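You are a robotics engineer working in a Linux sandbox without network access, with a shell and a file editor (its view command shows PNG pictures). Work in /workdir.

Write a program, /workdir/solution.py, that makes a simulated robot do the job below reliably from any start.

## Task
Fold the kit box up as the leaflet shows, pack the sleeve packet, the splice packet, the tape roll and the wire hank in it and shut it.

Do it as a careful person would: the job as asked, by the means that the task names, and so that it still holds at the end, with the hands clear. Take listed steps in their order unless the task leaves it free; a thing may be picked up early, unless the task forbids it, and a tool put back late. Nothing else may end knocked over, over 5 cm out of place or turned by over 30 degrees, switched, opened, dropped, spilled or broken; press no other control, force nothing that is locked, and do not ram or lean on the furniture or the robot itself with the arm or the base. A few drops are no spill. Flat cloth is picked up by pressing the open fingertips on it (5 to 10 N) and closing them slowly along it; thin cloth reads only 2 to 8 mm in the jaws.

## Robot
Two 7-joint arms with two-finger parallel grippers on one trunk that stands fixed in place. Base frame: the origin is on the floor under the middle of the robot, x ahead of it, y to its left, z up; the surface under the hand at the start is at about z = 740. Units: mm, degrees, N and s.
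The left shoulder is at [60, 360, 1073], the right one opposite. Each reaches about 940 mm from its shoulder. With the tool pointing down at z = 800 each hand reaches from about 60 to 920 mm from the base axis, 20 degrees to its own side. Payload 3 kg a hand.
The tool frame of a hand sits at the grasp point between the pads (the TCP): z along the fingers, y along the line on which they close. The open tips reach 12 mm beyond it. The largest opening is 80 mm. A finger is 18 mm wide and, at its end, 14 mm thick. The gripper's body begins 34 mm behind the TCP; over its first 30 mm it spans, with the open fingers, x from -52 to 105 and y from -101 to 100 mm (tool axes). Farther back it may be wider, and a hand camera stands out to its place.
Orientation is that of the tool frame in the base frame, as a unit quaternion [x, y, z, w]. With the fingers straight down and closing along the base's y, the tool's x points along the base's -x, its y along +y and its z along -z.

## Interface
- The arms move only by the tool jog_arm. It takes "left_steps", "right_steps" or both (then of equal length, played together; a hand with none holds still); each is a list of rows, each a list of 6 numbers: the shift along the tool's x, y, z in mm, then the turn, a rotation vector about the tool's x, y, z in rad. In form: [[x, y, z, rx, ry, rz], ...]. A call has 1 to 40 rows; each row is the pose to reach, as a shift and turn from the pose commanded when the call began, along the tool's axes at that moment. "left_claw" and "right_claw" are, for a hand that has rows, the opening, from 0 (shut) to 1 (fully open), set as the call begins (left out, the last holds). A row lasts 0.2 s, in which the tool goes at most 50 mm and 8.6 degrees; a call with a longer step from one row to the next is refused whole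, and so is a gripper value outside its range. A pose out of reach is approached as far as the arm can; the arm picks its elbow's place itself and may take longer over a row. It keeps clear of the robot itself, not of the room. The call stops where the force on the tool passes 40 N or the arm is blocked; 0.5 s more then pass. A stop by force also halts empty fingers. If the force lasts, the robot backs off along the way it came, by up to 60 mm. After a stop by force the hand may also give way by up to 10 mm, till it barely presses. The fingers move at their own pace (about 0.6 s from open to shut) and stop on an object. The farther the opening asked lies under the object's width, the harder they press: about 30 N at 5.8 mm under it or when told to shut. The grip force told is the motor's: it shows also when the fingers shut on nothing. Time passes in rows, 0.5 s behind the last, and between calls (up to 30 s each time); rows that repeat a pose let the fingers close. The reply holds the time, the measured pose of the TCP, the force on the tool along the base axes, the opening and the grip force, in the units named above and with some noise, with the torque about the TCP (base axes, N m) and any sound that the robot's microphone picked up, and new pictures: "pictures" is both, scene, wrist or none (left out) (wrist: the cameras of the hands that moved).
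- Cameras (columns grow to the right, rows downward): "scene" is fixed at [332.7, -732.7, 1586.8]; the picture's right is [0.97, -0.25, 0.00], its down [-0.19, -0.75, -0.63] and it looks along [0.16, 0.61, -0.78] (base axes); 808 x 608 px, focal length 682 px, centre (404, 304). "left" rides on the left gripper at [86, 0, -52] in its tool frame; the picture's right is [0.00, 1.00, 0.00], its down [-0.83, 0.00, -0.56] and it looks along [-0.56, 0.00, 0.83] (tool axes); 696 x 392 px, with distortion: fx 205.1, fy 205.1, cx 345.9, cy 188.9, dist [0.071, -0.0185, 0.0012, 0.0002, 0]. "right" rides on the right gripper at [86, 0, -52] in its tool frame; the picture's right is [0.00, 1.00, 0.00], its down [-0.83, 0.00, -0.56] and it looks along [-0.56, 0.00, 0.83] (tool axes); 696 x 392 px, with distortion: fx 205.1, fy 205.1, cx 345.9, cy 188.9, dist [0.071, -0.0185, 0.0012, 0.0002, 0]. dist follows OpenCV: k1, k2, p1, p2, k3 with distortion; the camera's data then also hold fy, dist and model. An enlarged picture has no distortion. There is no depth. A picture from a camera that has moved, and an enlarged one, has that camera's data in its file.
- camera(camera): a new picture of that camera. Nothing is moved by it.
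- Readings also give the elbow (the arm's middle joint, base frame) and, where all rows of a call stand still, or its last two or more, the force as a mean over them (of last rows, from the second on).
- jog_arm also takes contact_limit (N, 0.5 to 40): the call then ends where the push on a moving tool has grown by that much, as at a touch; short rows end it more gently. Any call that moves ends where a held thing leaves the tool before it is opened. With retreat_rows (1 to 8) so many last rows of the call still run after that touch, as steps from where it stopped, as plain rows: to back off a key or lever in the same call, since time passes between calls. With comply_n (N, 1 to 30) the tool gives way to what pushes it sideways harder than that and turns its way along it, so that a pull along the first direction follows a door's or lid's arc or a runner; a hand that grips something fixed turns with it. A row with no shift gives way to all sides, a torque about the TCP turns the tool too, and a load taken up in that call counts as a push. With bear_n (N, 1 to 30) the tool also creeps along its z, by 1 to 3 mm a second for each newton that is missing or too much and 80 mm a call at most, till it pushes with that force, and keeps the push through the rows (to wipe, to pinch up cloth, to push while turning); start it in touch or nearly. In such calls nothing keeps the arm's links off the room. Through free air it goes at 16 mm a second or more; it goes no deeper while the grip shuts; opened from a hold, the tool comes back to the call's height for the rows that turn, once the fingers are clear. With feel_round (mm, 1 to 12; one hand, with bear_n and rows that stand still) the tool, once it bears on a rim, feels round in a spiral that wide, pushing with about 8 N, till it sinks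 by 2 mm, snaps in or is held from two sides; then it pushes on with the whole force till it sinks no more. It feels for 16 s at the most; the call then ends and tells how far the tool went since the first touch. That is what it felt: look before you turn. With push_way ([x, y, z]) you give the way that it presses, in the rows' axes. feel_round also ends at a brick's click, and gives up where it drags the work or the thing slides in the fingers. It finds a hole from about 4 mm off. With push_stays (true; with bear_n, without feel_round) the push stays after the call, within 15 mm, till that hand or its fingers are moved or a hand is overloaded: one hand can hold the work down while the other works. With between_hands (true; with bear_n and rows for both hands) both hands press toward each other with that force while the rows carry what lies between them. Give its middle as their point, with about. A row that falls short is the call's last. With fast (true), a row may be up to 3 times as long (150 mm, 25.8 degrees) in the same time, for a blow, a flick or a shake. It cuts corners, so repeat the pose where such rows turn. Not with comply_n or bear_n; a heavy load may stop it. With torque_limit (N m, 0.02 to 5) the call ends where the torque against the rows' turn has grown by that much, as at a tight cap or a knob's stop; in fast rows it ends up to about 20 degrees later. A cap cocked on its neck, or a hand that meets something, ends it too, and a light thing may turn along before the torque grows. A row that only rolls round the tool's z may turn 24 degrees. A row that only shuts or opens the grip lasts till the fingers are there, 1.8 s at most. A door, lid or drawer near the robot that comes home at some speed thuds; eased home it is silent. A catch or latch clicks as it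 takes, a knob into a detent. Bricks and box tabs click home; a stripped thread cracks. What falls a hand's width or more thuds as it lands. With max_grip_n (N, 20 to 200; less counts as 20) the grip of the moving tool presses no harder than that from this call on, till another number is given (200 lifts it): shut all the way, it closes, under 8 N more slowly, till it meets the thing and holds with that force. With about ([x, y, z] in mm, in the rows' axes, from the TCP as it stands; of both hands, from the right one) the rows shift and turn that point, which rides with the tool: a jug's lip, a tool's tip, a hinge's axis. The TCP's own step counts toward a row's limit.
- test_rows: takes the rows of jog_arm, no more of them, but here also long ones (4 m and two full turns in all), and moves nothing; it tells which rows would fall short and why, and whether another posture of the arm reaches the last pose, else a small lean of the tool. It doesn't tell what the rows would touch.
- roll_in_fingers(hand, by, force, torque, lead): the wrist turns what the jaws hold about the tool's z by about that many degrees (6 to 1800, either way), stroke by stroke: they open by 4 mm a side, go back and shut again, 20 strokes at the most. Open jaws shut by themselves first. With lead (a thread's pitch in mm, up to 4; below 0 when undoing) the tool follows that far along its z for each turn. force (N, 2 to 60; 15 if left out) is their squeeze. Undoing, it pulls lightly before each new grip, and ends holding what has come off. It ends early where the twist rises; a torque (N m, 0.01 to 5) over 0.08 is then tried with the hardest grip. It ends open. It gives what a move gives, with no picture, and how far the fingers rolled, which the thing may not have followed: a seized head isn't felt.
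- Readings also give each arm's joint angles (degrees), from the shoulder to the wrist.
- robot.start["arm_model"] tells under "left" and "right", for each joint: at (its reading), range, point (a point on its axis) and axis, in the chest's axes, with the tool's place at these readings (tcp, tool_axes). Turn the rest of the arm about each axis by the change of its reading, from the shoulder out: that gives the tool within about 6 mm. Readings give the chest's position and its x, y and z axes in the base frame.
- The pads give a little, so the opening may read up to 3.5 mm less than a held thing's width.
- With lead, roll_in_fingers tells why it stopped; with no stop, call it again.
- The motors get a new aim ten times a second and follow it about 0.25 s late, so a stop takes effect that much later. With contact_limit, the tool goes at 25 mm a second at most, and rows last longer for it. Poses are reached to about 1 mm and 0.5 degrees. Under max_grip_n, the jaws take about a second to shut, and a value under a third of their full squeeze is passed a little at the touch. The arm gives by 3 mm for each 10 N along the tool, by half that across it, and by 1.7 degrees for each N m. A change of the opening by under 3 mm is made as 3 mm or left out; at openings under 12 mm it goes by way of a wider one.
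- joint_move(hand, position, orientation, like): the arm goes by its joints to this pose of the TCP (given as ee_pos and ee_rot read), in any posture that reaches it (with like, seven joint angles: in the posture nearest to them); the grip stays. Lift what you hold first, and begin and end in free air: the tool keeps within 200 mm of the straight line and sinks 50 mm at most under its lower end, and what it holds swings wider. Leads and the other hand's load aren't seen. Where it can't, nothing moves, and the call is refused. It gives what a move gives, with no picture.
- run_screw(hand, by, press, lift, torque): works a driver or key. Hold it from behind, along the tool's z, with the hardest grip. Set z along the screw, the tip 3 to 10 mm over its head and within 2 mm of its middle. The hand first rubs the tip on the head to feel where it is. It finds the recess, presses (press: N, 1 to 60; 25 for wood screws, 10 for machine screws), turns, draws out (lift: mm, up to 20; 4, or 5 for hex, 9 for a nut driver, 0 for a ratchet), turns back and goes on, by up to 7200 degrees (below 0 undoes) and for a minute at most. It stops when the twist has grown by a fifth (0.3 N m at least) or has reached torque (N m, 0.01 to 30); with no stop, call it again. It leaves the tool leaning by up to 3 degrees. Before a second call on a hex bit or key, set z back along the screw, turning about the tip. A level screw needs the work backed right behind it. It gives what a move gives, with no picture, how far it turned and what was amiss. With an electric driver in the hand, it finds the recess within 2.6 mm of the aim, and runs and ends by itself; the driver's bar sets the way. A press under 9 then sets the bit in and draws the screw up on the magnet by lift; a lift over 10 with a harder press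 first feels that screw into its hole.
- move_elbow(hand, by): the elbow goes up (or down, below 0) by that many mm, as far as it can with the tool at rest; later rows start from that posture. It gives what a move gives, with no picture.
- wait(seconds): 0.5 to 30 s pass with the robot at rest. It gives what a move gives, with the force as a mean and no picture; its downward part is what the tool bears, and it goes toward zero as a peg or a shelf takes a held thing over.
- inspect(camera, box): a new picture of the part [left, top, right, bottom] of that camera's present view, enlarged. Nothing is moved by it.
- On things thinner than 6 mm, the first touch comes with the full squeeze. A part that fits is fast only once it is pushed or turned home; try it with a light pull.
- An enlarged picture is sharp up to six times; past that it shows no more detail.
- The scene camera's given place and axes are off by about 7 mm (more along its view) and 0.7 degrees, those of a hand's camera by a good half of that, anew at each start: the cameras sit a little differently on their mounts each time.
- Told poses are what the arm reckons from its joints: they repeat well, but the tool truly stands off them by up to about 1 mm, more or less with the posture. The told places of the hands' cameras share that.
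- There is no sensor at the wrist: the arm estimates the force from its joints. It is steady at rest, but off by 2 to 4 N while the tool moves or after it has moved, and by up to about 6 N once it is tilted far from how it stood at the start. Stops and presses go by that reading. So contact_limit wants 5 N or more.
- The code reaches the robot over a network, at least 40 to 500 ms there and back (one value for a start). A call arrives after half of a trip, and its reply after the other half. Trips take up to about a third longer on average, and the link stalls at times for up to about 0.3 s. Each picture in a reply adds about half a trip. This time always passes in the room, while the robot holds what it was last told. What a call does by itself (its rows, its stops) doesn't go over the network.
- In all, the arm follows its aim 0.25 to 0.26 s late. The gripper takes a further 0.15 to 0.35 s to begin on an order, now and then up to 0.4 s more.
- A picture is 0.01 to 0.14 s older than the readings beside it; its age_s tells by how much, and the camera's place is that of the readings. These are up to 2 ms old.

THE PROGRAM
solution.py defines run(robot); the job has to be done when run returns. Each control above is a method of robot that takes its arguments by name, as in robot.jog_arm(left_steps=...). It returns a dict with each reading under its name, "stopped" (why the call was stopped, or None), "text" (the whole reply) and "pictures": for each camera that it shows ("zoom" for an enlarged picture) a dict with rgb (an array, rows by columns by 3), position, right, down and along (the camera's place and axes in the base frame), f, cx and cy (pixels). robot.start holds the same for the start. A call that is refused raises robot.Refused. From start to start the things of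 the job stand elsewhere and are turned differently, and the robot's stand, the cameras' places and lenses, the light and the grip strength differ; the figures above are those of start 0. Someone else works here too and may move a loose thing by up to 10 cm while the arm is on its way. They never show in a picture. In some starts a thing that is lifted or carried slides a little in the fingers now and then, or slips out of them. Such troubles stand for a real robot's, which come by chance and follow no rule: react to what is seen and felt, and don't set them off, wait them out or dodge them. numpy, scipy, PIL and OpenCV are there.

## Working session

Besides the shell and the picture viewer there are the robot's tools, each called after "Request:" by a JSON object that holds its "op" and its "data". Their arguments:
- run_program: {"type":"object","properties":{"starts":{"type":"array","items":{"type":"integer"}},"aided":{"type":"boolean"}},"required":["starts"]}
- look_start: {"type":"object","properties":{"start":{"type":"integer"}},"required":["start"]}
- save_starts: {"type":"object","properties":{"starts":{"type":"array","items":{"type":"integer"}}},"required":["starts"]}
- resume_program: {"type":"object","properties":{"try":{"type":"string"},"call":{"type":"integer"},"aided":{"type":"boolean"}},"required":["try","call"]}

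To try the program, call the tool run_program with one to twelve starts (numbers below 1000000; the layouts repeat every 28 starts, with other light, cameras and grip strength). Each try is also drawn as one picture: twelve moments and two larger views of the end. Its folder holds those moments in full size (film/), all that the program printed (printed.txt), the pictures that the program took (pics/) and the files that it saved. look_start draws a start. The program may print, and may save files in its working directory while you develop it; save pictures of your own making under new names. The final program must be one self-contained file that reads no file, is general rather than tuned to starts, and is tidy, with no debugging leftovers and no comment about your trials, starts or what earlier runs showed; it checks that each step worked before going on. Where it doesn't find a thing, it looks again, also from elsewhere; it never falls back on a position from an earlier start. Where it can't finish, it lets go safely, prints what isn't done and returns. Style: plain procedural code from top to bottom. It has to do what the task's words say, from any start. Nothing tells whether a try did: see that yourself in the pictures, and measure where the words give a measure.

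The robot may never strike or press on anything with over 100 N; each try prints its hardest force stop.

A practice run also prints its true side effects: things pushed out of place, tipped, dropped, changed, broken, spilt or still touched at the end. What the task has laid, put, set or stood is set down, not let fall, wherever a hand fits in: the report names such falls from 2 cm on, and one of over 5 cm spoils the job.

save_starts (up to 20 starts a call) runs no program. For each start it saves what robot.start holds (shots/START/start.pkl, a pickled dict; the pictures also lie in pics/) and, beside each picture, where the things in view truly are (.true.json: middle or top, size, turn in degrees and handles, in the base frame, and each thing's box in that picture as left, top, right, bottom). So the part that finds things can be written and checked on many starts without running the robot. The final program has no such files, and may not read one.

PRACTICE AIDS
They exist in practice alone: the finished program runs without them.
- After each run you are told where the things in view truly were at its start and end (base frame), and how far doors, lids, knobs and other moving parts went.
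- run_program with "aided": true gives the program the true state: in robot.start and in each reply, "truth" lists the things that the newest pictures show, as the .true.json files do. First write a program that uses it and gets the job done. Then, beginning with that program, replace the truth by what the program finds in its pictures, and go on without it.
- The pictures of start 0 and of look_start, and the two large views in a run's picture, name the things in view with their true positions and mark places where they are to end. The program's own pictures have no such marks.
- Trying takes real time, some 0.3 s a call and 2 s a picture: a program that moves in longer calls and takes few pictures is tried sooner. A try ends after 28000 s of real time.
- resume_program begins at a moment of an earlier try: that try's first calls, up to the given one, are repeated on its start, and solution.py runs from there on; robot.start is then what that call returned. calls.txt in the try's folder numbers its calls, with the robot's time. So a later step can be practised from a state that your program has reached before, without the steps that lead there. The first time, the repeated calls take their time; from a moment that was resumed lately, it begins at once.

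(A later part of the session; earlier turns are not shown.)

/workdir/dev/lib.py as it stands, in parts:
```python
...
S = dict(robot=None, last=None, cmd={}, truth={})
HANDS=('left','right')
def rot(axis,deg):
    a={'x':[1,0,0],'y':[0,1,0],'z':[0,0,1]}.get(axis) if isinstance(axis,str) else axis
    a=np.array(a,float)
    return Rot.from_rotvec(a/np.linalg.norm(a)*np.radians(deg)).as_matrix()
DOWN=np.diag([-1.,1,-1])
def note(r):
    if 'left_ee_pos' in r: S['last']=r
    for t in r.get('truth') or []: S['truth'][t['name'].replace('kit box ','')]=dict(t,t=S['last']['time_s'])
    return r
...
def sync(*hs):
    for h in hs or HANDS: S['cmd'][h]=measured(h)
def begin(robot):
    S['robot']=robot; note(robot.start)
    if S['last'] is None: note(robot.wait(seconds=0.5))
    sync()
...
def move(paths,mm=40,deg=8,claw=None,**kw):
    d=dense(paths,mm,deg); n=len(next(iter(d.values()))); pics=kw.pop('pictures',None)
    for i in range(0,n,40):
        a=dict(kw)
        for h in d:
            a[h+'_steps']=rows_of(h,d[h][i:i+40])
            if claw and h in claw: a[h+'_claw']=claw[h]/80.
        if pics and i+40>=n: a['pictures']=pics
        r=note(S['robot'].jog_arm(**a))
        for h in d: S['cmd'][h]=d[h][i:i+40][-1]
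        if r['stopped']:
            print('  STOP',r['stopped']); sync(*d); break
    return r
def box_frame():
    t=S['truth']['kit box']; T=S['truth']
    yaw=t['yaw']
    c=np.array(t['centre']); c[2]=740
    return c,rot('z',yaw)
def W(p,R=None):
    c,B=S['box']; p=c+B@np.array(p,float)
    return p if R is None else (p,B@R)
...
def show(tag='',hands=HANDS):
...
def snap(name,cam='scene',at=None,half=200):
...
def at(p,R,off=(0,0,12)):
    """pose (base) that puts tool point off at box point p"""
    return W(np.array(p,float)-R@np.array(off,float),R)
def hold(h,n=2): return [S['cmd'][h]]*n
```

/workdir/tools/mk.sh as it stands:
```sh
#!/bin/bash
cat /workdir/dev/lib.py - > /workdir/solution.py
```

```bash
cd /workdir; tools/mk.sh <<'E'
def run(robot):
    begin(robot); S['box']=box_frame()
    RL=rot('x',-12)@rot('z',-90)@DOWN
    RR=rot('x',12)@rot('y',-10)@rot('z',90)@DOWN
    pad=(0,40,12)
    r=move({'left':[at((-30,20,100),RL),at((-30,20,10),RL)]},claw={'left':80})
    r=move({'left':[at((-30,20,-2),RL)]*3},mm=4)
    r=move({'left':[at((-70,20,-2),RL)]*3},mm=8)
    r=move({'left':[at((-67,20,-10),RL)]*3},mm=8); show('drag',['left'])
    S['box']=box_frame()
    y=-60
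    move({'right':[at((-165,y,150),RR,pad),at((-165,y,-8),RR,pad),at((-141,y,-8),RR,pad)]})
    snap('a','right');show('in',['right'])
    def arc(a,back=0):
        b=np.radians(a)
        if a<80: return at((-91.5-51*np.cos(b)-back,y,1.5+51*np.sin(b)-9),RR,pad)
        return at((-91.5-42*np.cos(b)-1.5*np.sin(b),y,1.5+42*np.sin(b)-1.5*np.cos(b)),RR,pad)
    a0=0
    for a,b0 in ((45,15),(90,35),(120,45),(150,55),(170,60),(170,60)):
        r=move({'right':[arc(b) for b in np.arange(a0,a,8)]+[arc(a)]*3},mm=9); show('a%d'%a,['right'])
        if a0==60: note(robot.wait(seconds=20))
        a0=b0
        r=move({'right':[arc(b) for b in np.arange(a,a0,-8)]+[arc(a0,3)]*2},mm=9); show(' back%d'%a0,['right'])
    note(robot.wait(seconds=10)); show('w',['right'])
    note(robot.wait(seconds=30)); show('w',['right'])
    snap('a',at=W((0,0,50)),half=300)
E
```

```text
(no output)
```

Request:
{"op": "run_program", "data": {"starts": [22], "aided": true}}

```text
start 22: the program ran to its end; ended at 114 s after 22 calls; force stops 1, the hardest at 43 N; side effects: wj box is still touched; picture: runs/009_start22/film.png
truly, at the start (base frame, mm): kit box middle [568.0, -83.0, 741.0], turned -4.0 degrees; sleeve packet middle [850.0, -406.0, 750.0], turned 152.0 degrees; kit box inside top [568.0, -81.0, 743.0], turned -4.0 degrees; splice packet middle [564.0, -400.0, 750.0], turned 131.0 degrees; tape roll middle [736.0, 341.0, 749.0], turned 98.0 degrees; wire hank middle [493.0, 312.0, 750.0], turned 74.0 degrees; kit box lid flap middle [590.0, 271.0, 741.0], turned to 0.0 degrees (shut 90.0, open 0.0); kit box right lid wing middle [691.0, 155.0, 741.0], turned to 0.0 degrees (shut 90.0, open 0.0); kit box lid middle [583.0, 158.0, 741.0],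 turned to 0.0 degrees (shut 90.0, open 0.0); kit box inner wall middle [557.0, -265.0, 741.0], turned to 0.0 degrees (shut 90.0, open 0.0); kit box wall top middle [559.0, -236.0, 741.0], turned to -0.0 degrees (shut 90.0, open 0.0); kit box front wall middle [561.0, -206.0, 741.0], turned to -0.0 degrees (shut 90.0, open 0.0); kit box left lid wing middle [476.0, 168.0, 741.0], turned to 0.0 degrees (shut 90.0, open 0.0); kit box left front ear middle [443.0, -198.0, 741.0], turned to -0.0 degrees (shut 90.0, open 0.0); kit box back wall middle [576.0, 40.0, 741.0], turned to -0.0 degrees (shut 90.0, open 0.0); kit box right back ear middle [694.0, 32.0, 741.0], turned to 0.0 degrees (shut 90.0, open 0.0)
truly, at the end (base frame, mm): kit box middle [544.0, -84.0, 742.0], turned -5.0 degrees; sleeve packet middle [850.0, -406.0, 750.0], turned 152.0 degrees; kit box inside top [544.0, -82.0, 743.0], turned -5.0 degrees; splice packet middle [564.0, -400.0, 750.0], turned 131.0 degrees; tape roll middle [736.0, 341.0, 749.0], turned 98.0 degrees; wire hank middle [489.0, 313.0, 750.0], turned 70.0 degrees; kit box left side middle [427.0, -74.0, 742.0], turned to 0.0 degrees (shut 90.0, open 0.0); kit box left front ear middle [417.0, -196.0, 742.0], turned to -0.0 degrees (shut 90.0, open 0.0); kit box back wall middle [554.0, 39.0, 741.0], turned to -0.0 degrees (shut 90.0, open 0.0); kit box front wall middle [534.0, -207.0, 742.0], turned to 0.0 degrees (shut 90.0, open 0.0); kit box left back ear middle [437.0, 48.0, 742.0], turned to 0.0 degrees (shut 90.0, open 0.0); kit box wall top middle [532.0, -237.0, 742.0], turned to -0.0 degrees (shut 90.0, open 0.0); kit box inner wall middle [529.0, -266.0, 742.0], turned to -0.0 degrees (shut 90.0, open 0.0); kit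 box right side middle [662.0, -93.0, 742.0], turned to 0.0 degrees (shut 90.0, open 0.0); kit box right back ear middle [672.0, 29.0, 742.0], turned to 0.0 degrees (shut 90.0, open 0.0); kit box right front ear middle [652.0, -216.0, 742.0], turned to 0.0 degrees (shut 90.0, open 0.0)
truly, parts that move: kit box lid flap turns from 90 (shut) to 0 (open) degrees: 0 at the start, 0 to 0 on the way, 0 at the end; kit box right lid wing turns from 90 (shut) to 0 (open) degrees: 0 at the start, 0 to 0 on the way, 0 at the end; kit box lid turns from 90 (shut) to 0 (open) degrees: 0 at the start, 0 to 0 on the way, 0 at the end; kit box inner wall turns from 90 (shut) to 0 (open) degrees: 0 at the start, 0 to 0 on the way, -0 at the end; kit box wall top turns from 90 (shut) to 0 (open) degrees: -0 at the start, -0 to -0 on the way, -0 at the end; kit box front wall turns from 90 (shut) to 0 (open) degrees: -0 at the start, -0 to -0 on the way, 0 at the end; kit box left lid wing turns from 90 (shut) to 0 (open) degrees: 0 at the start, 0 to 0 on the way, 0 at the end; kit box left front ear turns from 90 (shut) to 0 (open) degrees: -0 at the start, -0 to -0 on the way, -0 at the end
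drag t=9  box[-26, -3, 1] y-5 t0 |l [-66.2, 20.0, 4.5] F[-6.5, 5.9, 30.8] w80
in t=13  box[1, 0, 1] y-5 t0 |r [-103.5, -61.6, -1.3] F[-1.8, -1.4, -1.4] w80
  STOP stopped in row 5 (left hand): the force on the tool passed its limit at 43 N (the readings are from after the stop); the commanded pose is now the measured one
a45 t=15  box[2, 0, 1] y-5 t0 |r [-102.5, -61.0, 15.9] F[-0.3, 0.5, 0.8] w80
 back15 t=17  box[2, 0, 2] y-5 t0 |r [-104.2, -61.4, 12.2] F[1.0, -0.6, 1.2] w80
a90 t=20  box[2, 0, 1] y-5 t0 |r [-53.2, -61.8, 49.9] F[-0.5, -0.9, -0.8] w80
 back35 t=23  box[2, 0, 1] y-5 t0 |r [-96.8, -61.1, 28.5] F[1.2, -0.4, 0.7] w80
  STOP stopped in row 9 (left hand): the arm was blocked (hand on something outside); the commanded pose is now the measured one
a120 t=25  box[2, 0, 2] y-5 t0 |r [-55.4, -61.9, 50.0] F[1.7, -0.2, -0.5] w80
 back45 t=29  box[2, 0, 2] y-5 t0 |r [-91.3, -61.1, 35.3] F[0.5, -0.9, 0.9] w80
a150 t=33  box[2, 0, 2] y-5 t0 |r [-16.7, -61.4, 30.5] F[0.5, -0.4, -0.9] w80
 back55 t=36  box[2, 0, 2] y-5 t0 |r [-85.0, -61.5, 41.1] F[-0.6, -0.8, -0.1] w80
a170 t=40  box[2, 0, 2] y-5 t0 |r [-11.2, -61.1, 17.0] F[1.2, -0.8, 0.1] w80
 back60 t=44  box[2, 0, 2] y-5 t0 |r [-80.8, -61.5, 43.8] F[1.2, -0.7, -0.6] w80
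a170 t=48  box[2, 0, 2] y-5 t0 |r [-11.1, -61.6, 17.1] F[0.3, -0.3, 1.3] w80
 back60 t=72  box[2, 0, 2] y-5 t0 |r [-80.7, -61.4, 43.5] F[0.6, -0.9, 0.4] w80
w t=83  box[2, 0, 2] y-5 t0 |r [-80.6, -61.5, 43.5] F[0.5, -0.9, 0.4] w80
w t=114  box[2, 0, 2] y-5 t0 |r [-80.6, -61.5, 43.5] F[0.5, -0.9, 0.3] w80
```

```bash
cd /workdir; sed -i 's/at((-30,20,/at((48,20,/g; s/at((-70,20,/at((8,20,/; s/at((-67,20,-10)/at((11,20,-7)/' solution.py
```

```text
(no output)
```

Request:
{"op": "run_program", "data": {"starts": [22], "aided": true}}

```text
start 22: the program ran to its end; ended at 115 s after 22 calls; force stops 0; side effects: wj box is still touched; picture: runs/010_start22/film.png
truly, at the start (base frame, mm): kit box middle [568.0, -83.0, 741.0], turned -4.0 degrees; sleeve packet middle [850.0, -406.0, 750.0], turned 152.0 degrees; kit box inside top [568.0, -81.0, 743.0], turned -4.0 degrees; splice packet middle [564.0, -400.0, 750.0], turned 131.0 degrees; tape roll middle [736.0, 341.0, 749.0], turned 98.0 degrees; wire hank middle [493.0, 312.0, 750.0], turned 74.0 degrees; kit box lid flap middle [590.0, 271.0, 741.0], turned to 0.0 degrees (shut 90.0, open 0.0); kit box right lid wing middle [691.0, 155.0, 741.0], turned to 0.0 degrees (shut 90.0, open 0.0); kit box lid middle [583.0, 158.0, 741.0], turned to 0.0 degrees (shut 90.0, open 0.0); kit box inner wall middle [557.0, -265.0, 741.0], turned to 0.0 degrees (shut 90.0, open 0.0); kit box wall top middle [559.0, -236.0, 741.0], turned to -0.0 degrees (shut 90.0, open 0.0); kit box front wall middle [561.0, -206.0, 741.0], turned to -0.0 degrees (shut 90.0, open 0.0); kit box left lid wing middle [476.0, 168.0, 741.0], turned to 0.0 degrees (shut 90.0, open 0.0); kit box left front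 ear middle [443.0, -198.0, 741.0], turned to -0.0 degrees (shut 90.0, open 0.0); kit box back wall middle [576.0, 40.0, 741.0], turned to -0.0 degrees (shut 90.0, open 0.0); kit box right back ear middle [694.0, 32.0, 741.0], turned to 0.0 degrees (shut 90.0, open 0.0)
truly, at the end (base frame, mm): kit box middle [546.0, -83.0, 741.0], turned -4.0 degrees; sleeve packet middle [850.0, -406.0, 750.0], turned 152.0 degrees; kit box inside top [546.0, -81.0, 743.0], turned -4.0 degrees; splice packet middle [564.0, -400.0, 750.0], turned 131.0 degrees; tape roll middle [736.0, 341.0, 749.0], turned 98.0 degrees; wire hank middle [488.0, 314.0, 750.0], turned 68.0 degrees; kit box left front ear middle [420.0, -197.0, 748.0], turned to 0.0 degrees (shut 90.0, open 0.0); kit box left side middle [429.0, -74.0, 748.0], turned to 13.8 degrees (shut 90.0, open 0.0); kit box right side middle [664.0, -92.0, 742.0], turned to 0.0 degrees (shut 90.0, open 0.0); kit box back wall middle [555.0, 40.0, 741.0], turned to 0.0 degrees (shut 90.0, open 0.0); kit box front wall middle [537.0, -206.0, 742.0], turned to 0.0 degrees (shut 90.0, open 0.0); kit box right back ear middle [673.0, 30.0, 742.0], turned to 0.0 degrees (shut 90.0, open 0.0); kit box wall top middle [535.0, -236.0, 742.0], turned to -0.0 degrees (shut 90.0, open 0.0); kit box inner wall middle [533.0, -265.0, 742.0], turned to -0.0 degrees (shut 90.0, open 0.0); kit box right front ear middle [655.0, -214.0, 742.0], turned to 0.0 degrees (shut 90.0, open 0.0); kit box left back ear middle [438.0, 48.0, 748.0], turned to 0.0 degrees (shut 90.0, open 0.0)
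truly, parts that move: kit box lid flap turns from 90 (shut) to 0 (open) degrees: 0 at the start, 0 to 0 on the way, 0 at the end; kit box right lid wing turns from 90 (shut) to 0 (open) degrees: 0 at the start, 0 to 0 on the way, 0 at the end; kit box lid turns from 90 (shut) to 0 (open) degrees: 0 at the start, 0 to 0 on the way, 0 at the end; kit box inner wall turns from 90 (shut) to 0 (open) degrees: 0 at the start, 0 to 0 on the way, -0 at the end; kit box wall top turns from 90 (shut) to 0 (open) degrees: -0 at the start, -0 to -0 on the way, -0 at the end; kit box front wall turns from 90 (shut) to 0 (open) degrees: -0 at the start, -0 to -0 on the way, 0 at the end; kit box left lid wing turns from 90 (shut) to 0 (open) degrees: 0 at the start, 0 to 0 on the way, 0 at the end; kit box left front ear turns from 90 (shut) to 0 (open) degrees: -0 at the start, -0 to -0 on the way, 0 at the end
drag t=8  box[-26, -1, 1] y-5 t0 |l [12.1, 19.7, 4.7] F[-4.9, 4.9, 20.9] w80
in t=12 Ls=0 box[1, 0, 1] y-5 t0 |r [-103.1, -61.7, -1.5] F[-3.3, -0.2, -1.8] w80
a45 t=15 Ls=34 box[5, -1, 1] y-4 t0 |r [-90.9, -62.3, 35.1] F[-7.1, -4.1, 0.1] w80
 back15 t=17 Ls=13 box[5, -1, 1] y-4 t0 |r [-104.7, -61.5, 12.8] F[1.7, -0.8, 0.6] w80
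a90 t=20 Ls=14 box[5, -1, 1] y-4 t0 |r [-54.0, -61.1, 50.8] F[0.7, -0.5, -1.0] w80
 back35 t=22 Ls=14 box[5, -1, 1] y-4 t0 |r [-96.9, -61.0, 28.8] F[0.0, 0.7, 0.0] w80
a120 t=26 Ls=14 box[5, -1, 1] y-4 t0 |r [-32.3, -61.7, 46.0] F[-0.9, -1.2, -0.4] w80
 back45 t=29 Ls=14 box[5, -1, 1] y-4 t0 |r [-91.4, -61.3, 36.1] F[0.8, -2.0, -0.2] w80
a150 t=34 Ls=14 box[5, -1, 1] y-4 t0 |r [-17.2, -61.5, 31.1] F[0.2, -1.1, 0.1] w80
 back55 t=37 Ls=14 box[5, -1, 1] y-4 t0 |r [-84.8, -61.5, 41.5] F[1.4, 0.3, 0.0] w80
a170 t=41 Ls=14 box[4, -1, 1] y-4 t0 |r [-11.6, -61.5, 17.3] F[-0.6, -1.4, 0.0] w80
 back60 t=45 Ls=14 box[4, -1, 1] y-4 t0 |r [-81.1, -61.3, 43.4] F[1.2, -0.8, -0.6] w80
a170 t=49 Ls=14 box[4, -1, 1] y-4 t0 |r [-11.5, -61.5, 17.0] F[0.7, -0.3, 0.0] w80
 back60 t=74 Ls=14 box[4, -1, 1] y-4 t0 |r [-81.3, -61.7, 44.0] F[0.4, -2.3, -0.5] w80
w t=84 Ls=14 box[4, -1, 1] y-4 t0 |r [-81.2, -61.5, 44.1] F[0.4, -2.3, -0.5] w80
w t=115 Ls=14 box[4, -1, 1] y-4 t0 |r [-81.3, -61.5, 44.1] F[0.5, -2.3, -0.6] w80
```

```bash
cd /workdir; pip list 2>/dev/null | tr -s ' ' | tr '\n' ';' | cut -c1-900; which gcc g++ cc; tools/mk.sh <<'E'
def run(robot):
    begin(robot); S['box']=box_frame()
    pad=(0,40,12); y=-60
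    def RR(t): return rot('x',12)@rot('y',-t)@rot('z',90)@DOWN
    move({'right':[at((-165,y,150),RR(20),pad),at((-165,y,-8),RR(40),pad),at((-137,y,-8),RR(40),pad)]})
    snap('a','right');show('in',['right'])
    def arc(a,back=0):
        b=np.radians(a); t=np.interp(a,[60,110],[40,10]); d=np.interp(a,[0,50],[9,1.5]); L=np.interp(a,[0,30],[45,41])
        return at((-91.5-L*np.cos(b)-d*np.sin(b),y,1.5+L*np.sin(b)-d*np.cos(b)),RR(t),pad)
    a0=0
    for a,b0 in ((45,10),(90,25),(120,35),(150,45),(170,50),(170,50)):
        r=move({'right':[arc(b) for b in np.arange(a0,a,8)]+[arc(a)]*3},mm=15); show('a%d'%a,['right'])
        if a0==50: note(robot.wait(seconds=20))
        a0=b0
        r=move({'right':[arc(b) for b in np.arange(a,a0,-8)]+[arc(a0,3)]*2},mm=15); show(' back%d'%a0,['right'])
    note(robot.wait(seconds=10)); show('w',[])
    note(robot.wait(seconds=30)); show('w',[])
    snap('a',at=W((0,0,50)),half=300)
E
```

```text
which: no gcc in (/usr/local/sbin:/usr/local/bin:/usr/sbin:/usr/bin:/sbin:/bin)
which: no g++ in (/usr/local/sbin:/usr/local/bin:/usr/sbin:/usr/bin:/sbin:/bin)
which: no cc in (/usr/local/sbin:/usr/local/bin:/usr/sbin:/usr/bin:/sbin:/bin)
```

Request:
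{"op": "resume_program", "data": {"try": "010_start22", "call": 4, "aided": true}}

```text
start 22: the program ran to its end; ended at 119 s after 19 calls; force stops 0; side effects: wj box is still touched; picture: runs/011_start22/film.png
truly, at the start (base frame, mm): kit box middle [568.0, -83.0, 741.0], turned -4.0 degrees; sleeve packet middle [850.0, -406.0, 750.0], turned 152.0 degrees; kit box inside top [568.0, -81.0, 743.0], turned -4.0 degrees; splice packet middle [564.0, -400.0, 750.0], turned 131.0 degrees; tape roll middle [736.0, 341.0, 749.0], turned 98.0 degrees; wire hank middle [493.0, 312.0, 750.0], turned 74.0 degrees; kit box lid flap middle [590.0, 271.0, 741.0], turned to 0.0 degrees (shut 90.0, open 0.0); kit box right lid wing middle [691.0, 155.0, 741.0], turned to 0.0 degrees (shut 90.0, open 0.0); kit box lid middle [583.0, 158.0, 741.0], turned to 0.0 degrees (shut 90.0, open 0.0); kit box inner wall middle [557.0, -265.0, 741.0], turned to 0.0 degrees (shut 90.0, open 0.0); kit box wall top middle [559.0, -236.0, 741.0], turned to -0.0 degrees (shut 90.0, open 0.0); kit box front wall middle [561.0, -206.0, 741.0], turned to -0.0 degrees (shut 90.0, open 0.0); kit box left lid wing middle [476.0, 168.0, 741.0], turned to 0.0 degrees (shut 90.0, open 0.0); kit box left front ear middle [443.0, -198.0, 741.0], turned to -0.0 degrees (shut 90.0, open 0.0); kit box back wall middle [576.0, 40.0, 741.0], turned to -0.0 degrees (shut 90.0, open 0.0); kit box right back ear middle [694.0, 32.0, 741.0], turned to 0.0 degrees (shut 90.0, open 0.0)
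truly, at the end (base frame, mm): kit box middle [545.0, -83.0, 741.0], turned -5.0 degrees; sleeve packet middle [850.0, -406.0, 750.0], turned 152.0 degrees; kit box inside top [545.0, -82.0, 743.0], turned -5.0 degrees; splice packet middle [564.0, -400.0, 750.0], turned 131.0 degrees; tape roll middle [736.0, 341.0, 749.0], turned 98.0 degrees; wire hank middle [488.0, 314.0, 750.0], turned 68.0 degrees; kit box left front ear middle [426.0, -188.0, 770.0], turned to -44.3 degrees (shut 90.0, open 0.0); kit box left side middle [456.0, -76.0, 768.0], turned to 96.1 degrees (shut 90.0, open 0.0); kit box right side middle [663.0, -94.0, 742.0], turned to 0.0 degrees (shut 90.0, open 0.0); kit box back wall middle [555.0, 39.0, 741.0], turned to 0.0 degrees (shut 90.0, open 0.0); kit box right back ear middle [673.0, 29.0, 742.0], turned to 0.0 degrees (shut 90.0, open 0.0); kit box front wall middle [534.0, -206.0, 742.0], turned to -0.0 degrees (shut 90.0, open 0.0); kit box wall top middle [532.0, -236.0, 742.0], turned to -0.0 degrees (shut 90.0, open 0.0); kit box inner wall middle [529.0, -265.0, 742.0], turned to -0.0 degrees (shut 90.0, open 0.0); kit box right front ear middle [652.0, -216.0, 742.0], turned to 0.0 degrees (shut 90.0, open 0.0); kit box left back ear middle [446.0, 40.0, 770.0], turned to -44.2 degrees (shut 90.0, open 0.0)
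truly, parts that move: kit box lid flap turns from 90 (shut) to 0 (open) degrees: 0 at the start, 0 to 0 on the way, 0 at the end; kit box right lid wing turns from 90 (shut) to 0 (open) degrees: 0 at the start, 0 to 0 on the way, 0 at the end; kit box lid turns from 90 (shut) to 0 (open) degrees: 0 at the start, 0 to 0 on the way, 0 at the end; kit box inner wall turns from 90 (shut) to 0 (open) degrees: 0 at the start, 0 to 0 on the way, -0 at the end; kit box wall top turns from 90 (shut) to 0 (open) degrees: -0 at the start, -0 to -0 on the way, -0 at the end; kit box front wall turns from 90 (shut) to 0 (open) degrees: -0 at the start, -0 to -0 on the way, -0 at the end; kit box left lid wing turns from 90 (shut) to 0 (open) degrees: 0 at the start, 0 to 0 on the way, 0 at the end; kit box left front ear turns from 90 (shut) to 0 (open) degrees: -0 at the start, -77.4 to -0 on the way, -44.3 at the end
in t=14 Ls=1 box[1, 0, 1] y-5 t0 |r [-106.7, -64.8, 17.4] F[-4.1, -0.9, -0.4] w80
a45 t=16 Ls=43 box[2, -1, 1] y-5 t0 |r [-92.5, -65.5, 53.4] F[-4.2, -2.2, -2.9] w80
 back10 t=18 Ls=19 box[2, -1, 1] y-5 t0 |r [-104.9, -65.4, 27.1] F[-0.4, 0.6, 1.9] w80
a90 t=21 Ls=85 box[3, -1, 1] y-5 t0 |r [-57.0, -62.9, 57.8] F[-4.2, 0.1, 1.3] w80
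 back25 t=24 Ls=42 box[3, -1, 1] y-5 t0 |r [-100.7, -65.1, 40.1] F[3.0, -0.2, 0.8] w80
a120 t=28 Ls=116 box[3, -1, 1] y-5 t0 |r [-33.9, -61.8, 44.6] F[-3.3, -0.7, 0.4] w80
 back35 t=31 Ls=59 box[3, -1, 1] y-5 t0 |r [-96.2, -65.1, 46.9] F[1.4, -1.4, 1.7] w80
a150 t=35 Ls=143 Lf=-17 Lb=-17 box[3, -1, 1] y-5 t0 |r [-20.0, -61.0, 32.6] F[-8.6, -1.8, 12.5] w80
 back45 t=39 Ls=74 Lf=-5 Lb=-5 box[3, -1, 1] y-5 t0 |r [-91.6, -65.3, 53.7] F[2.3, -0.1, 1.1] w80
a170 t=44 Ls=160 Lf=-72 Lb=-72 box[3, -1, 1] y-5 t0 |r [-13.9, -61.1, 22.7] F[-1.5, -2.1, 18.7] w80
 back50 t=48 Ls=84 Lf=-35 Lb=-35 box[3, -1, 1] y-5 t0 |r [-88.2, -65.5, 57.2] F[1.3, 0.1, 1.0] w80
a170 t=52 Ls=160 Lf=-76 Lb=-76 box[3, -1, 1] y-5 t0 |r [-13.3, -61.3, 22.8] F[-3.5, -3.5, 18.8] w80
 back50 t=77 Ls=96 Lf=-44 Lb=-44 box[3, -1, 1] y-5 t0 |r [-87.9, -65.9, 57.4] F[1.5, 0.1, 2.4] w80
w t=88 Ls=96 Lf=-44 Lb=-44 box[3, -1, 1] y-5 t0
w t=118 Ls=96 Lf=-44 Lb=-44 box[3, -1, 1] y-5 t0
```

```bash
cd /workdir
tools/mk.sh <<'E'
def run(robot):
    begin(robot); S['box']=box_frame()
    RL=rot('x',-12)@rot('z',-90)@DOWN
    y=-75
    for s,name in ((-1,'left side'),(1,'right side')):
        move({'left':[at((-s*40,40,100),RL),at((-s*40,40,10),RL)],'right':[at((s*110,y,110),rot('z',90)@DOWN)]},claw={'left':80})
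        move({'left':[at((-s*40,40,-6),RL)]*3},mm=4); snap('a','right'); show('held',['left'])
        V={'outer0':(rot('z',90)@DOWN,(0,s*14.5,12),0),'outer8':(rot('y',s*6)@rot('z',90)@DOWN,(0,s*14.5,12),0),'pad2':(rot('y',s*2)@rot('z',90)@DOWN,(0,-s*40,12),80)}
        for v in (('outer0','pad2') if s<0 else ('pad2','outer0')):
          R,off,w=V[v]; ok=False
          for itf in (3,6):
            S['box']=box_frame()
            move({'right':[at((s*152,y,30),R,off),at((s*152,y,5),R,off)]},claw={'right':w})
            move({'right':[at((s*150,y,-1),R,off),at((s*(145-itf),y,-1),R,off)]+[at((s*(145-itf),y,-1),R,off)]*2},mm=4); show('%s %d push'%(v,itf),['right'])
            def arc(a): return at((s*(91.5+53.5*np.cos(np.radians(a))-itf),y,-1+53.5*np.sin(np.radians(a))),R,off)
            move({'right':[arc(a) for a in (7,14,20,20)]},mm=10); show('   lift',['right'])
            ok=S['truth'][name]['now']>5
            if ok: break
          if ok: break
        if ok:
            pad=(0,-s*40,12)
            def RR(t): return rot('y',s*t)@rot('z',90)@DOWN
            if v!='pad2':
                move({'right':[arc(a) for a in (30,40,50,60)]},mm=10); show('   lift',['right'])
            else:
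                def arc2(a):
                    b=np.radians(a)
                    if a<86: return at((s*(91.5+53.5*np.cos(b)+1.5*np.sin(b)-np.interp(a,[20,50],[itf,0])),y,53.5*np.sin(b)-np.interp(a,[20,40,80],[1,2,10])),R,off)
                    return at((s*(91.5+43*np.cos(b)+1.5*np.sin(b)),y,1.5+43*np.sin(b)-1.5*np.cos(b)),R,off)
                a0=30
                for t in (0,0,3,10,30,60):
                    move({'right':[arc2(b) for b in np.arange(a0,136,8)]+[arc2(136)]},mm=15); show('a',['right'])
                    for k in range(0,t,30): note(robot.wait(seconds=min(30,t)))
                    a0=55
                    move({'right':[arc2(b) for b in (120,105,90)]+[at((s*130,y,40),R,off)]},mm=15); show(' back after %d'%t,[])
        move({'left':[at((-s*40,40,100),RL)],'right':[(S['cmd']['right'][0]+[0,0,90],S['cmd']['right'][1])]})
E
```

```text
(no output)
```

Request:
{"op": "run_program", "data": {"starts": [21], "aided": true}}

```text
start 21: the program ran to its end; ended at 60 s after 32 calls; force stops 2, the hardest at 42 N; side effects: none; picture: runs/012_start21/film.png
truly, at the start (base frame, mm): kit box middle [594.0, -164.0, 741.0], turned -14.0 degrees; sleeve packet middle [740.0, -504.0, 750.0], turned -6.0 degrees; kit box inside top [595.0, -162.0, 743.0], turned -14.0 degrees; splice packet middle [514.0, -504.0, 750.0], turned 18.0 degrees; tape roll middle [737.0, 323.0, 749.0], turned -174.0 degrees; wire hank middle [596.0, 351.0, 750.0], turned 155.0 degrees; kit box left lid wing middle [548.0, 99.0, 741.0], turned to 0.0 degrees (shut 90.0, open 0.0); kit box left back ear middle [509.0, -17.0, 741.0], turned to 0.0 degrees (shut 90.0, open 0.0); kit box lid middle [652.0, 70.0, 741.0], turned to 0.0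 degrees (shut 90.0, open 0.0); kit box inner wall middle [551.0, -341.0, 741.0], turned to -0.0 degrees (shut 90.0, open 0.0); kit box wall top middle [558.0, -313.0, 741.0], turned to -0.0 degrees (shut 90.0, open 0.0); kit box back wall middle [624.0, -44.0, 741.0], turned to -0.0 degrees (shut 90.0, open 0.0); kit box left front ear middle [451.0, -255.0, 741.0], turned to -0.0 degrees (shut 90.0, open 0.0); kit box front wall middle [565.0, -284.0, 741.0], turned to -0.0 degrees (shut 90.0, open 0.0); kit box left side middle [480.0, -136.0, 741.0], turned to 0.0 degrees (shut 90.0, open 0.0); kit box lid flap middle [679.0, 180.0, 741.0], turned to 0.0 degrees (shut 90.0, open 0.0)
truly, at the end (base frame, mm): kit box middle [593.0, -159.0, 742.0], turned -14.0 degrees; sleeve packet middle [740.0, -504.0, 750.0], turned -6.0 degrees; kit box inside top [594.0, -158.0, 743.0], turned -14.0 degrees; splice packet middle [514.0, -504.0, 750.0], turned 18.0 degrees; tape roll middle [737.0, 323.0, 749.0], turned -174.0 degrees; wire hank middle [596.0, 351.0, 750.0], turned 155.0 degrees; kit box right front ear middle [677.0, -307.0, 742.0], turned to 0.0 degrees (shut 90.0, open 0.0); kit box right side middle [708.0, -189.0, 742.0], turned to 0.0 degrees (shut 90.0, open 0.0); kit box back wall middle [624.0, -40.0, 741.0], turned to -0.0 degrees (shut 90.0, open 0.0); kit box left side middle [479.0, -130.0, 742.0], turned to 0.3 degrees (shut 90.0, open 0.0); kit box left back ear middle [509.0, -11.0, 742.0], turned to 0.0 degrees (shut 90.0, open 0.0); kit box front wall middle [563.0, -279.0, 742.0], turned to 0.0 degrees (shut 90.0, open 0.0); kit box wall top middle [555.0, -308.0, 742.0], turned to -0.0 degrees (shut 90.0, open 0.0); kit box right back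 ear middle [738.0, -70.0, 742.0], turned to 0.0 degrees (shut 90.0, open 0.0); kit box left front ear middle [448.0, -249.0, 742.0], turned to 0.0 degrees (shut 90.0, open 0.0); kit box inner wall middle [548.0, -336.0, 742.0], turned to -0.0 degrees (shut 90.0, open 0.0)
truly, parts that move: kit box left lid wing turns from 90 (shut) to 0 (open) degrees: 0 at the start, 0 to 0 on the way, 0 at the end; kit box left back ear turns from 90 (shut) to 0 (open) degrees: 0 at the start, 0 to 0 on the way, 0 at the end; kit box lid turns from 90 (shut) to 0 (open) degrees: 0 at the start, 0 to 0 on the way, 0 at the end; kit box inner wall turns from 90 (shut) to 0 (open) degrees: -0 at the start, -0 to -0 on the way, -0 at the end; kit box wall top turns from 90 (shut) to 0 (open) degrees: -0 at the start, -0 to -0 on the way, -0 at the end; kit box back wall turns from 90 (shut) to 0 (open) degrees: -0 at the start, -0 to -0 on the way, -0 at the end; kit box left front ear turns from 90 (shut) to 0 (open) degrees: -0 at the start, -0 to -0 on the way, 0 at the end; kit box front wall turns from 90 (shut) to 0 (open) degrees: -0 at the start, -0 to -0 on the way, 0 at the end
held t=6  box[1, -1, 1] y-14 t0 |l [40.8, 39.8, 4.6] F[-7.9, 4.1, 18.6] w80
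  STOP stopped in row 4 (right hand): the force on the tool passed its limit at 40 N (the readings are from after the stop); the commanded pose is now the measured one
outer0 3 push t=11  box[1, 0, 1] y-14 t0 |r [-165.8, -75.3, 0.3] F[1.5, 1.5, -0.4] w0
   lift t=12  box[1, 0, 1] y-14 t0 |r [-152.5, -74.8, 17.1] F[-0.5, 2.4, -1.4] w0
  STOP stopped in row 6 (right hand): the force on the tool passed its limit at 42 N (the readings are from after the stop); the commanded pose is now the measured one
outer0 6 push t=16  box[1, 0, 1] y-14 t0 |r [-157.9, -74.6, 0.0] F[-0.2, 1.2, -0.9] w0
   lift t=18 Ls=1 box[3, 0, 2] y-13 t0 |r [-150.4, -74.5, 17.7] F[1.4, 1.0, -0.4] w0
pad2 3 push t=22 Ls=0 box[2, 0, 1] y-13 t0 |r [-102.6, -74.3, 1.8] F[-2.4, 0.7, 6.2] w80
   lift t=23 Ls=0 box[3, 1, 2] y-13 t0 |r [-99.1, -75.1, 18.7] F[-0.1, -0.2, -2.0] w80
pad2 6 push t=27  box[5, 1, 1] y-12 t0 |r [-99.1, -75.2, 1.7] F[-0.7, 0.9, 2.6] w80
   lift t=29  box[5, 1, 2] y-12 t0 |r [-95.9, -75.2, 18.8] F[0.1, 0.4, -2.5] w80
held t=35  box[5, 1, 2] y-12 t0 |l [-39.0, 39.4, 4.9] F[-0.3, 0.5, -0.9] w80
pad2 3 push t=40  box[-1, 0, 1] y-12 t0 |r [102.8, -75.3, 1.6] F[3.4, -0.9, 4.8] w80
   lift t=41  box[-2, 1, 2] y-12 t0 |r [98.6, -75.0, 18.3] F[1.6, 1.5, -2.5] w80
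pad2 6 push t=45  box[-3, 0, 1] y-13 t0 |r [100.0, -75.2, 1.7] F[5.0, 0.0, 3.9] w80
   lift t=47  box[-5, 1, 2] y-13 t0 |r [95.7, -75.2, 18.5] F[1.3, 0.1, -0.5] w80
outer0 3 push t=50  box[0, 0, 2] y-13 t0 |r [157.3, -75.7, 0.0] F[4.7, -0.7, 2.5] w0
   lift t=52  box[-2, 1, 2] y-14 t0 |r [152.9, -75.0, 17.1] F[1.5, 0.9, -1.7] w0
outer0 6 push t=56  box[-3, 1, 2] y-14 t0 |r [154.0, -75.5, -0.1] F[5.7, 0.8, 3.4] w0
   lift t=58  box[-6, 2, 2] y-14 t0 |r [150.4, -75.4, 16.6] F[1.5, 1.6, -0.6] w0
```

```bash
cd /workdir; python3 - <<'E'
for f in ('dev/lib.py','solution.py'):
    s=open(f).read()
    s=s.replace("print('  STOP',r['stopped']); sync(*d); break","print('  STOP',r['stopped'][:100]); sync(*(HANDS if 'measured' in r['stopped'] else d)); break")
    s=s.replace("at((s*152,y,5),R,off)]}","at((s*152,y,6),R,off),at((s*152,y,3),R,off)]}").replace("move({'right':[at((s*150,y,-1),R,off),","move({'right':[at((s*151,y,z),R,off) for z in (2,1,0)]+[at((s*150,y,-1),R,off),")
    open(f,'w').write(s)
E
```

```text
(no output)
```

Request:
{"op": "run_program", "data": {"starts": [21], "aided": true}}

```text
start 21: the program ran to its end; ended at 194 s after 43 calls; force stops 1, the hardest at 40 N; side effects: none; picture: runs/013_start21/film.png
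truly, at the start (base frame, mm): kit box middle [594.0, -164.0, 741.0], turned -14.0 degrees; sleeve packet middle [740.0, -504.0, 750.0], turned -6.0 degrees; kit box inside top [595.0, -162.0, 743.0], turned -14.0 degrees; splice packet middle [514.0, -504.0, 750.0], turned 18.0 degrees; tape roll middle [737.0, 323.0, 749.0], turned -174.0 degrees; wire hank middle [596.0, 351.0, 750.0], turned 155.0 degrees; kit box left lid wing middle [548.0, 99.0, 741.0], turned to 0.0 degrees (shut 90.0, open 0.0); kit box left back ear middle [509.0, -17.0, 741.0], turned to 0.0 degrees (shut 90.0, open 0.0); kit box lid middle [652.0, 70.0, 741.0], turned to 0.0 degrees (shut 90.0, open 0.0); kit box inner wall middle [551.0, -341.0, 741.0], turned to -0.0 degrees (shut 90.0, open 0.0); kit box wall top middle [558.0, -313.0, 741.0], turned to -0.0 degrees (shut 90.0, open 0.0); kit box back wall middle [624.0, -44.0, 741.0], turned to -0.0 degrees (shut 90.0, open 0.0); kit box left front ear middle [451.0, -255.0, 741.0], turned to -0.0 degrees (shut 90.0, open 0.0); kit box front wall middle [565.0, -284.0, 741.0], turned to -0.0 degrees (shut 90.0, open 0.0); kit box left side middle [480.0, -136.0, 741.0], turned to 0.0 degrees (shut 90.0, open 0.0); kit box lid flap middle [679.0, 180.0, 741.0], turned to 0.0 degrees (shut 90.0, open 0.0)
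truly, at the end (base frame, mm): kit box middle [609.0, -167.0, 742.0], turned -12.0 degrees; sleeve packet middle [740.0, -504.0, 750.0], turned -6.0 degrees; kit box inside top [609.0, -166.0, 743.0], turned -12.0 degrees; splice packet middle [514.0, -504.0, 750.0], turned 18.0 degrees; tape roll middle [737.0, 323.0, 749.0], turned -174.0 degrees; wire hank middle [596.0, 351.0, 750.0], turned 155.0 degrees; kit box left side middle [493.0, -143.0, 742.0], turned to 0.4 degrees (shut 90.0, open 0.0); kit box back wall middle [634.0, -47.0, 741.0], turned to -0.0 degrees (shut 90.0, open 0.0); kit box right front ear middle [699.0, -312.0, 743.0], turned to -0.0 degrees (shut 90.0, open 0.0); kit box left back ear middle [519.0, -23.0, 742.0], turned to -0.0 degrees (shut 90.0, open 0.0); kit box right side middle [724.0, -192.0, 743.0], turned to 4.1 degrees (shut 90.0, open 0.0); kit box front wall middle [583.0, -288.0, 742.0], turned to 0.0 degrees (shut 90.0, open 0.0); kit box wall top middle [577.0, -317.0, 742.0], turned to 0.0 degrees (shut 90.0, open 0.0); kit box inner wall middle [571.0, -346.0, 742.0], turned to -0.0 degrees (shut 90.0, open 0.0); kit box right back ear middle [750.0, -72.0, 743.0], turned to -0.0 degrees (shut 90.0, open 0.0); kit box left front ear middle [468.0, -263.0, 742.0], turned to -0.0 degrees (shut 90.0, open 0.0)
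truly, parts that move: kit box left lid wing turns from 90 (shut) to 0 (open) degrees: 0 at the start, 0 to 0 on the way, 0 at the end; kit box left back ear turns from 90 (shut) to 0 (open) degrees: 0 at the start, 0 to 0 on the way, -0 at the end; kit box lid turns from 90 (shut) to 0 (open) degrees: 0 at the start, 0 to 0 on the way, 0 at the end; kit box inner wall turns from 90 (shut) to 0 (open) degrees: -0 at the start, -0 to -0 on the way, -0 at the end; kit box wall top turns from 90 (shut) to 0 (open) degrees: -0 at the start, -0 to -0 on the way, 0 at the end; kit box back wall turns from 90 (shut) to 0 (open) degrees: -0 at the start, -0 to -0 on the way, -0 at the end; kit box left front ear turns from 90 (shut) to 0 (open) degrees: -0 at the start, -0 to -0 on the way, -0 at the end; kit box front wall turns from 90 (shut) to 0 (open) degrees: -0 at the start, -0 to -0 on the way, 0 at the end
held t=6  box[1, -1, 1] y-14 t0 |l [40.8, 39.8, 4.6] F[-7.9, 4.1, 18.6] w80
  STOP stopped in row 6 (right hand): the force on the tool passed its limit at 40 N (the readings are from
outer0 3 push t=11  box[1, 0, 1] y-14 t0 |r [-161.8, -74.6, 0.2] F[-0.1, 1.0, -0.5] w0
   lift t=13  box[1, 0, 1] y-14 t0 |r [-153.5, -75.1, 16.9] F[-0.1, 1.0, -1.0] w0
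outer0 6 push t=17  box[4, 1, 1] y-13 t0 |r [-154.2, -75.5, 0.1] F[-4.3, -1.1, 6.4] w0
   lift t=19  box[5, 1, 1] y-13 t0 |r [-150.5, -74.6, 17.2] F[0.3, 1.3, -2.0] w0
pad2 3 push t=24  box[2, -1, 1] y-13 t0 |r [-102.7, -74.3, 1.8] F[-2.6, 1.0, 6.8] w80
   lift t=26  box[2, -1, 1] y-12 t0 |r [-98.6, -75.1, 18.4] F[-0.4, 1.0, -0.5] w80
pad2 6 push t=30  box[5, 2, 1] y-12 t0 |r [-99.8, -74.8, 1.9] F[-4.1, 0.4, 5.4] w80
   lift t=32 Ls=1 box[5, 1, 1] y-11 t0 |r [-95.4, -74.6, 18.9] F[0.2, 1.3, -2.9] w80
held t=38 Ls=1 box[6, 1, 1] y-11 t0 |l [-38.5, 39.5, 4.7] F[-6.1, 3.4, 20.8] w80
pad2 3 push t=43 Ls=1 box[0, -1, 1] y-11 t0 |r [103.4, -75.0, 1.8] F[8.3, 0.9, -1.4] w80
   lift t=45 Ls=0 box[-1, -1, 1] y-12 t0 |r [98.6, -74.3, 19.0] F[1.7, 0.4, -1.0] w80
pad2 6 push t=49 Ls=0 Rs=1 box[-1, -1, 1] y-12 t0 |r [102.9, -76.6, 2.2] F[13.4, -1.5, -0.4] w80
   lift t=51 Ls=0 Rs=20 box[-1, -1, 1] y-13 t0 |r [98.9, -77.7, 20.0] F[11.4, -1.7, -4.2] w80
a t=55 Ls=0 Rs=4 box[0, -1, 1] y-12 t0 |r [21.3, -74.7, 34.2] F[1.4, 0.7, 0.8] w80
 back after 0 t=57 Ls=0 Rs=4 box[0, -1, 1] y-12 t0
a t=60 Ls=0 Rs=4 box[0, -1, 1] y-12 t0 |r [21.3, -74.7, 34.4] F[2.1, 1.8, 1.2] w80
 back after 0 t=62 Ls=0 Rs=4 box[0, -1, 1] y-12 t0
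a t=66 Ls=0 Rs=4 box[0, -1, 1] y-12 t0 |r [21.6, -74.9, 34.2] F[2.7, 1.8, 0.0] w80
 back after 3 t=72 Ls=0 Rs=4 box[0, -1, 1] y-12 t0
a t=75 Ls=0 Rs=4 box[0, -1, 1] y-12 t0 |r [20.9, -74.7, 34.2] F[1.9, -0.5, 0.2] w80
 back after 10 t=88 Ls=0 Rs=4 box[1, -1, 1] y-12 t0
a t=91 Ls=0 Rs=4 box[1, -1, 1] y-12 t0 |r [21.1, -75.0, 34.3] F[1.3, 1.3, 0.5] w80
 back after 30 t=125 Ls=0 Rs=4 box[1, -1, 1] y-12 t0
a t=128 Ls=0 Rs=4 box[1, -1, 1] y-12 t0 |r [20.9, -74.4, 34.1] F[-0.2, 1.3, 0.4] w80
 back after 60 t=192 Rs=4 box[1, -1, 1] y-12 t0
```

```bash
cd /workdir; tools/mk.sh <<'E'
def run(robot):
    begin(robot); S['box']=box_frame()
    RL=rot('x',-14)@rot('z',-90)@DOWN
    y=-50
    for s,name in ((-1,'left side'),(1,'right side')):
        move({'left':[at((-s*40,35,100),RL),at((-s*40,35,10),RL)],'right':[at((s*110,y,110),rot('z',90)@DOWN)]},claw={'left':80})
        move({'left':[at((-s*40,35,-8),RL)]*3},mm=4); snap('a','right'); show('held',['left'])
        for tilt,F,v in ((2,6,1),(2,9,1),(2,9,6),(2,12,6),(4,12,1),(4,12,6),(6,12,2),(8,12,2)):
            R,off=rot('y',s*tilt)@rot('z',90)@DOWN,(0,-s*40,12); z=14*np.sin(np.radians(tilt))-.5
            S['box']=box_frame()
            move({'right':[at((s*149,y,10),R,off),at((s*149,y,4),R,off)]})
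            move({'right':[at((s*147,y,z),R,off)]*2},mm=1.5)
            way=(R.T@[-s,0,0]).tolist(); p0=S['cmd']['right']
            r=move({'right':hold('right',5)+[(p0[0]+[0,0,6],p0[1])]*2},mm=v,bear_n=F,push_way=way); show('tilt%d F%d v%d'%(tilt,F,v),['right'])
            sync('right')
            move({'right':[at((s*155,y,10),R,off)]*3}); sync('right')
            move({'right':[at((s*125,y,10),R,off),at((s*125,y,z+2),R,off),at((s*125,y,z+2),R,off),at((s*125,y,10),R,off)]},mm=5)
        move({'left':[at((-s*40,40,100),RL)],'right':[(S['cmd']['right'][0]+[0,0,90],S['cmd']['right'][1])]})
E
```

```text
(no output)
```

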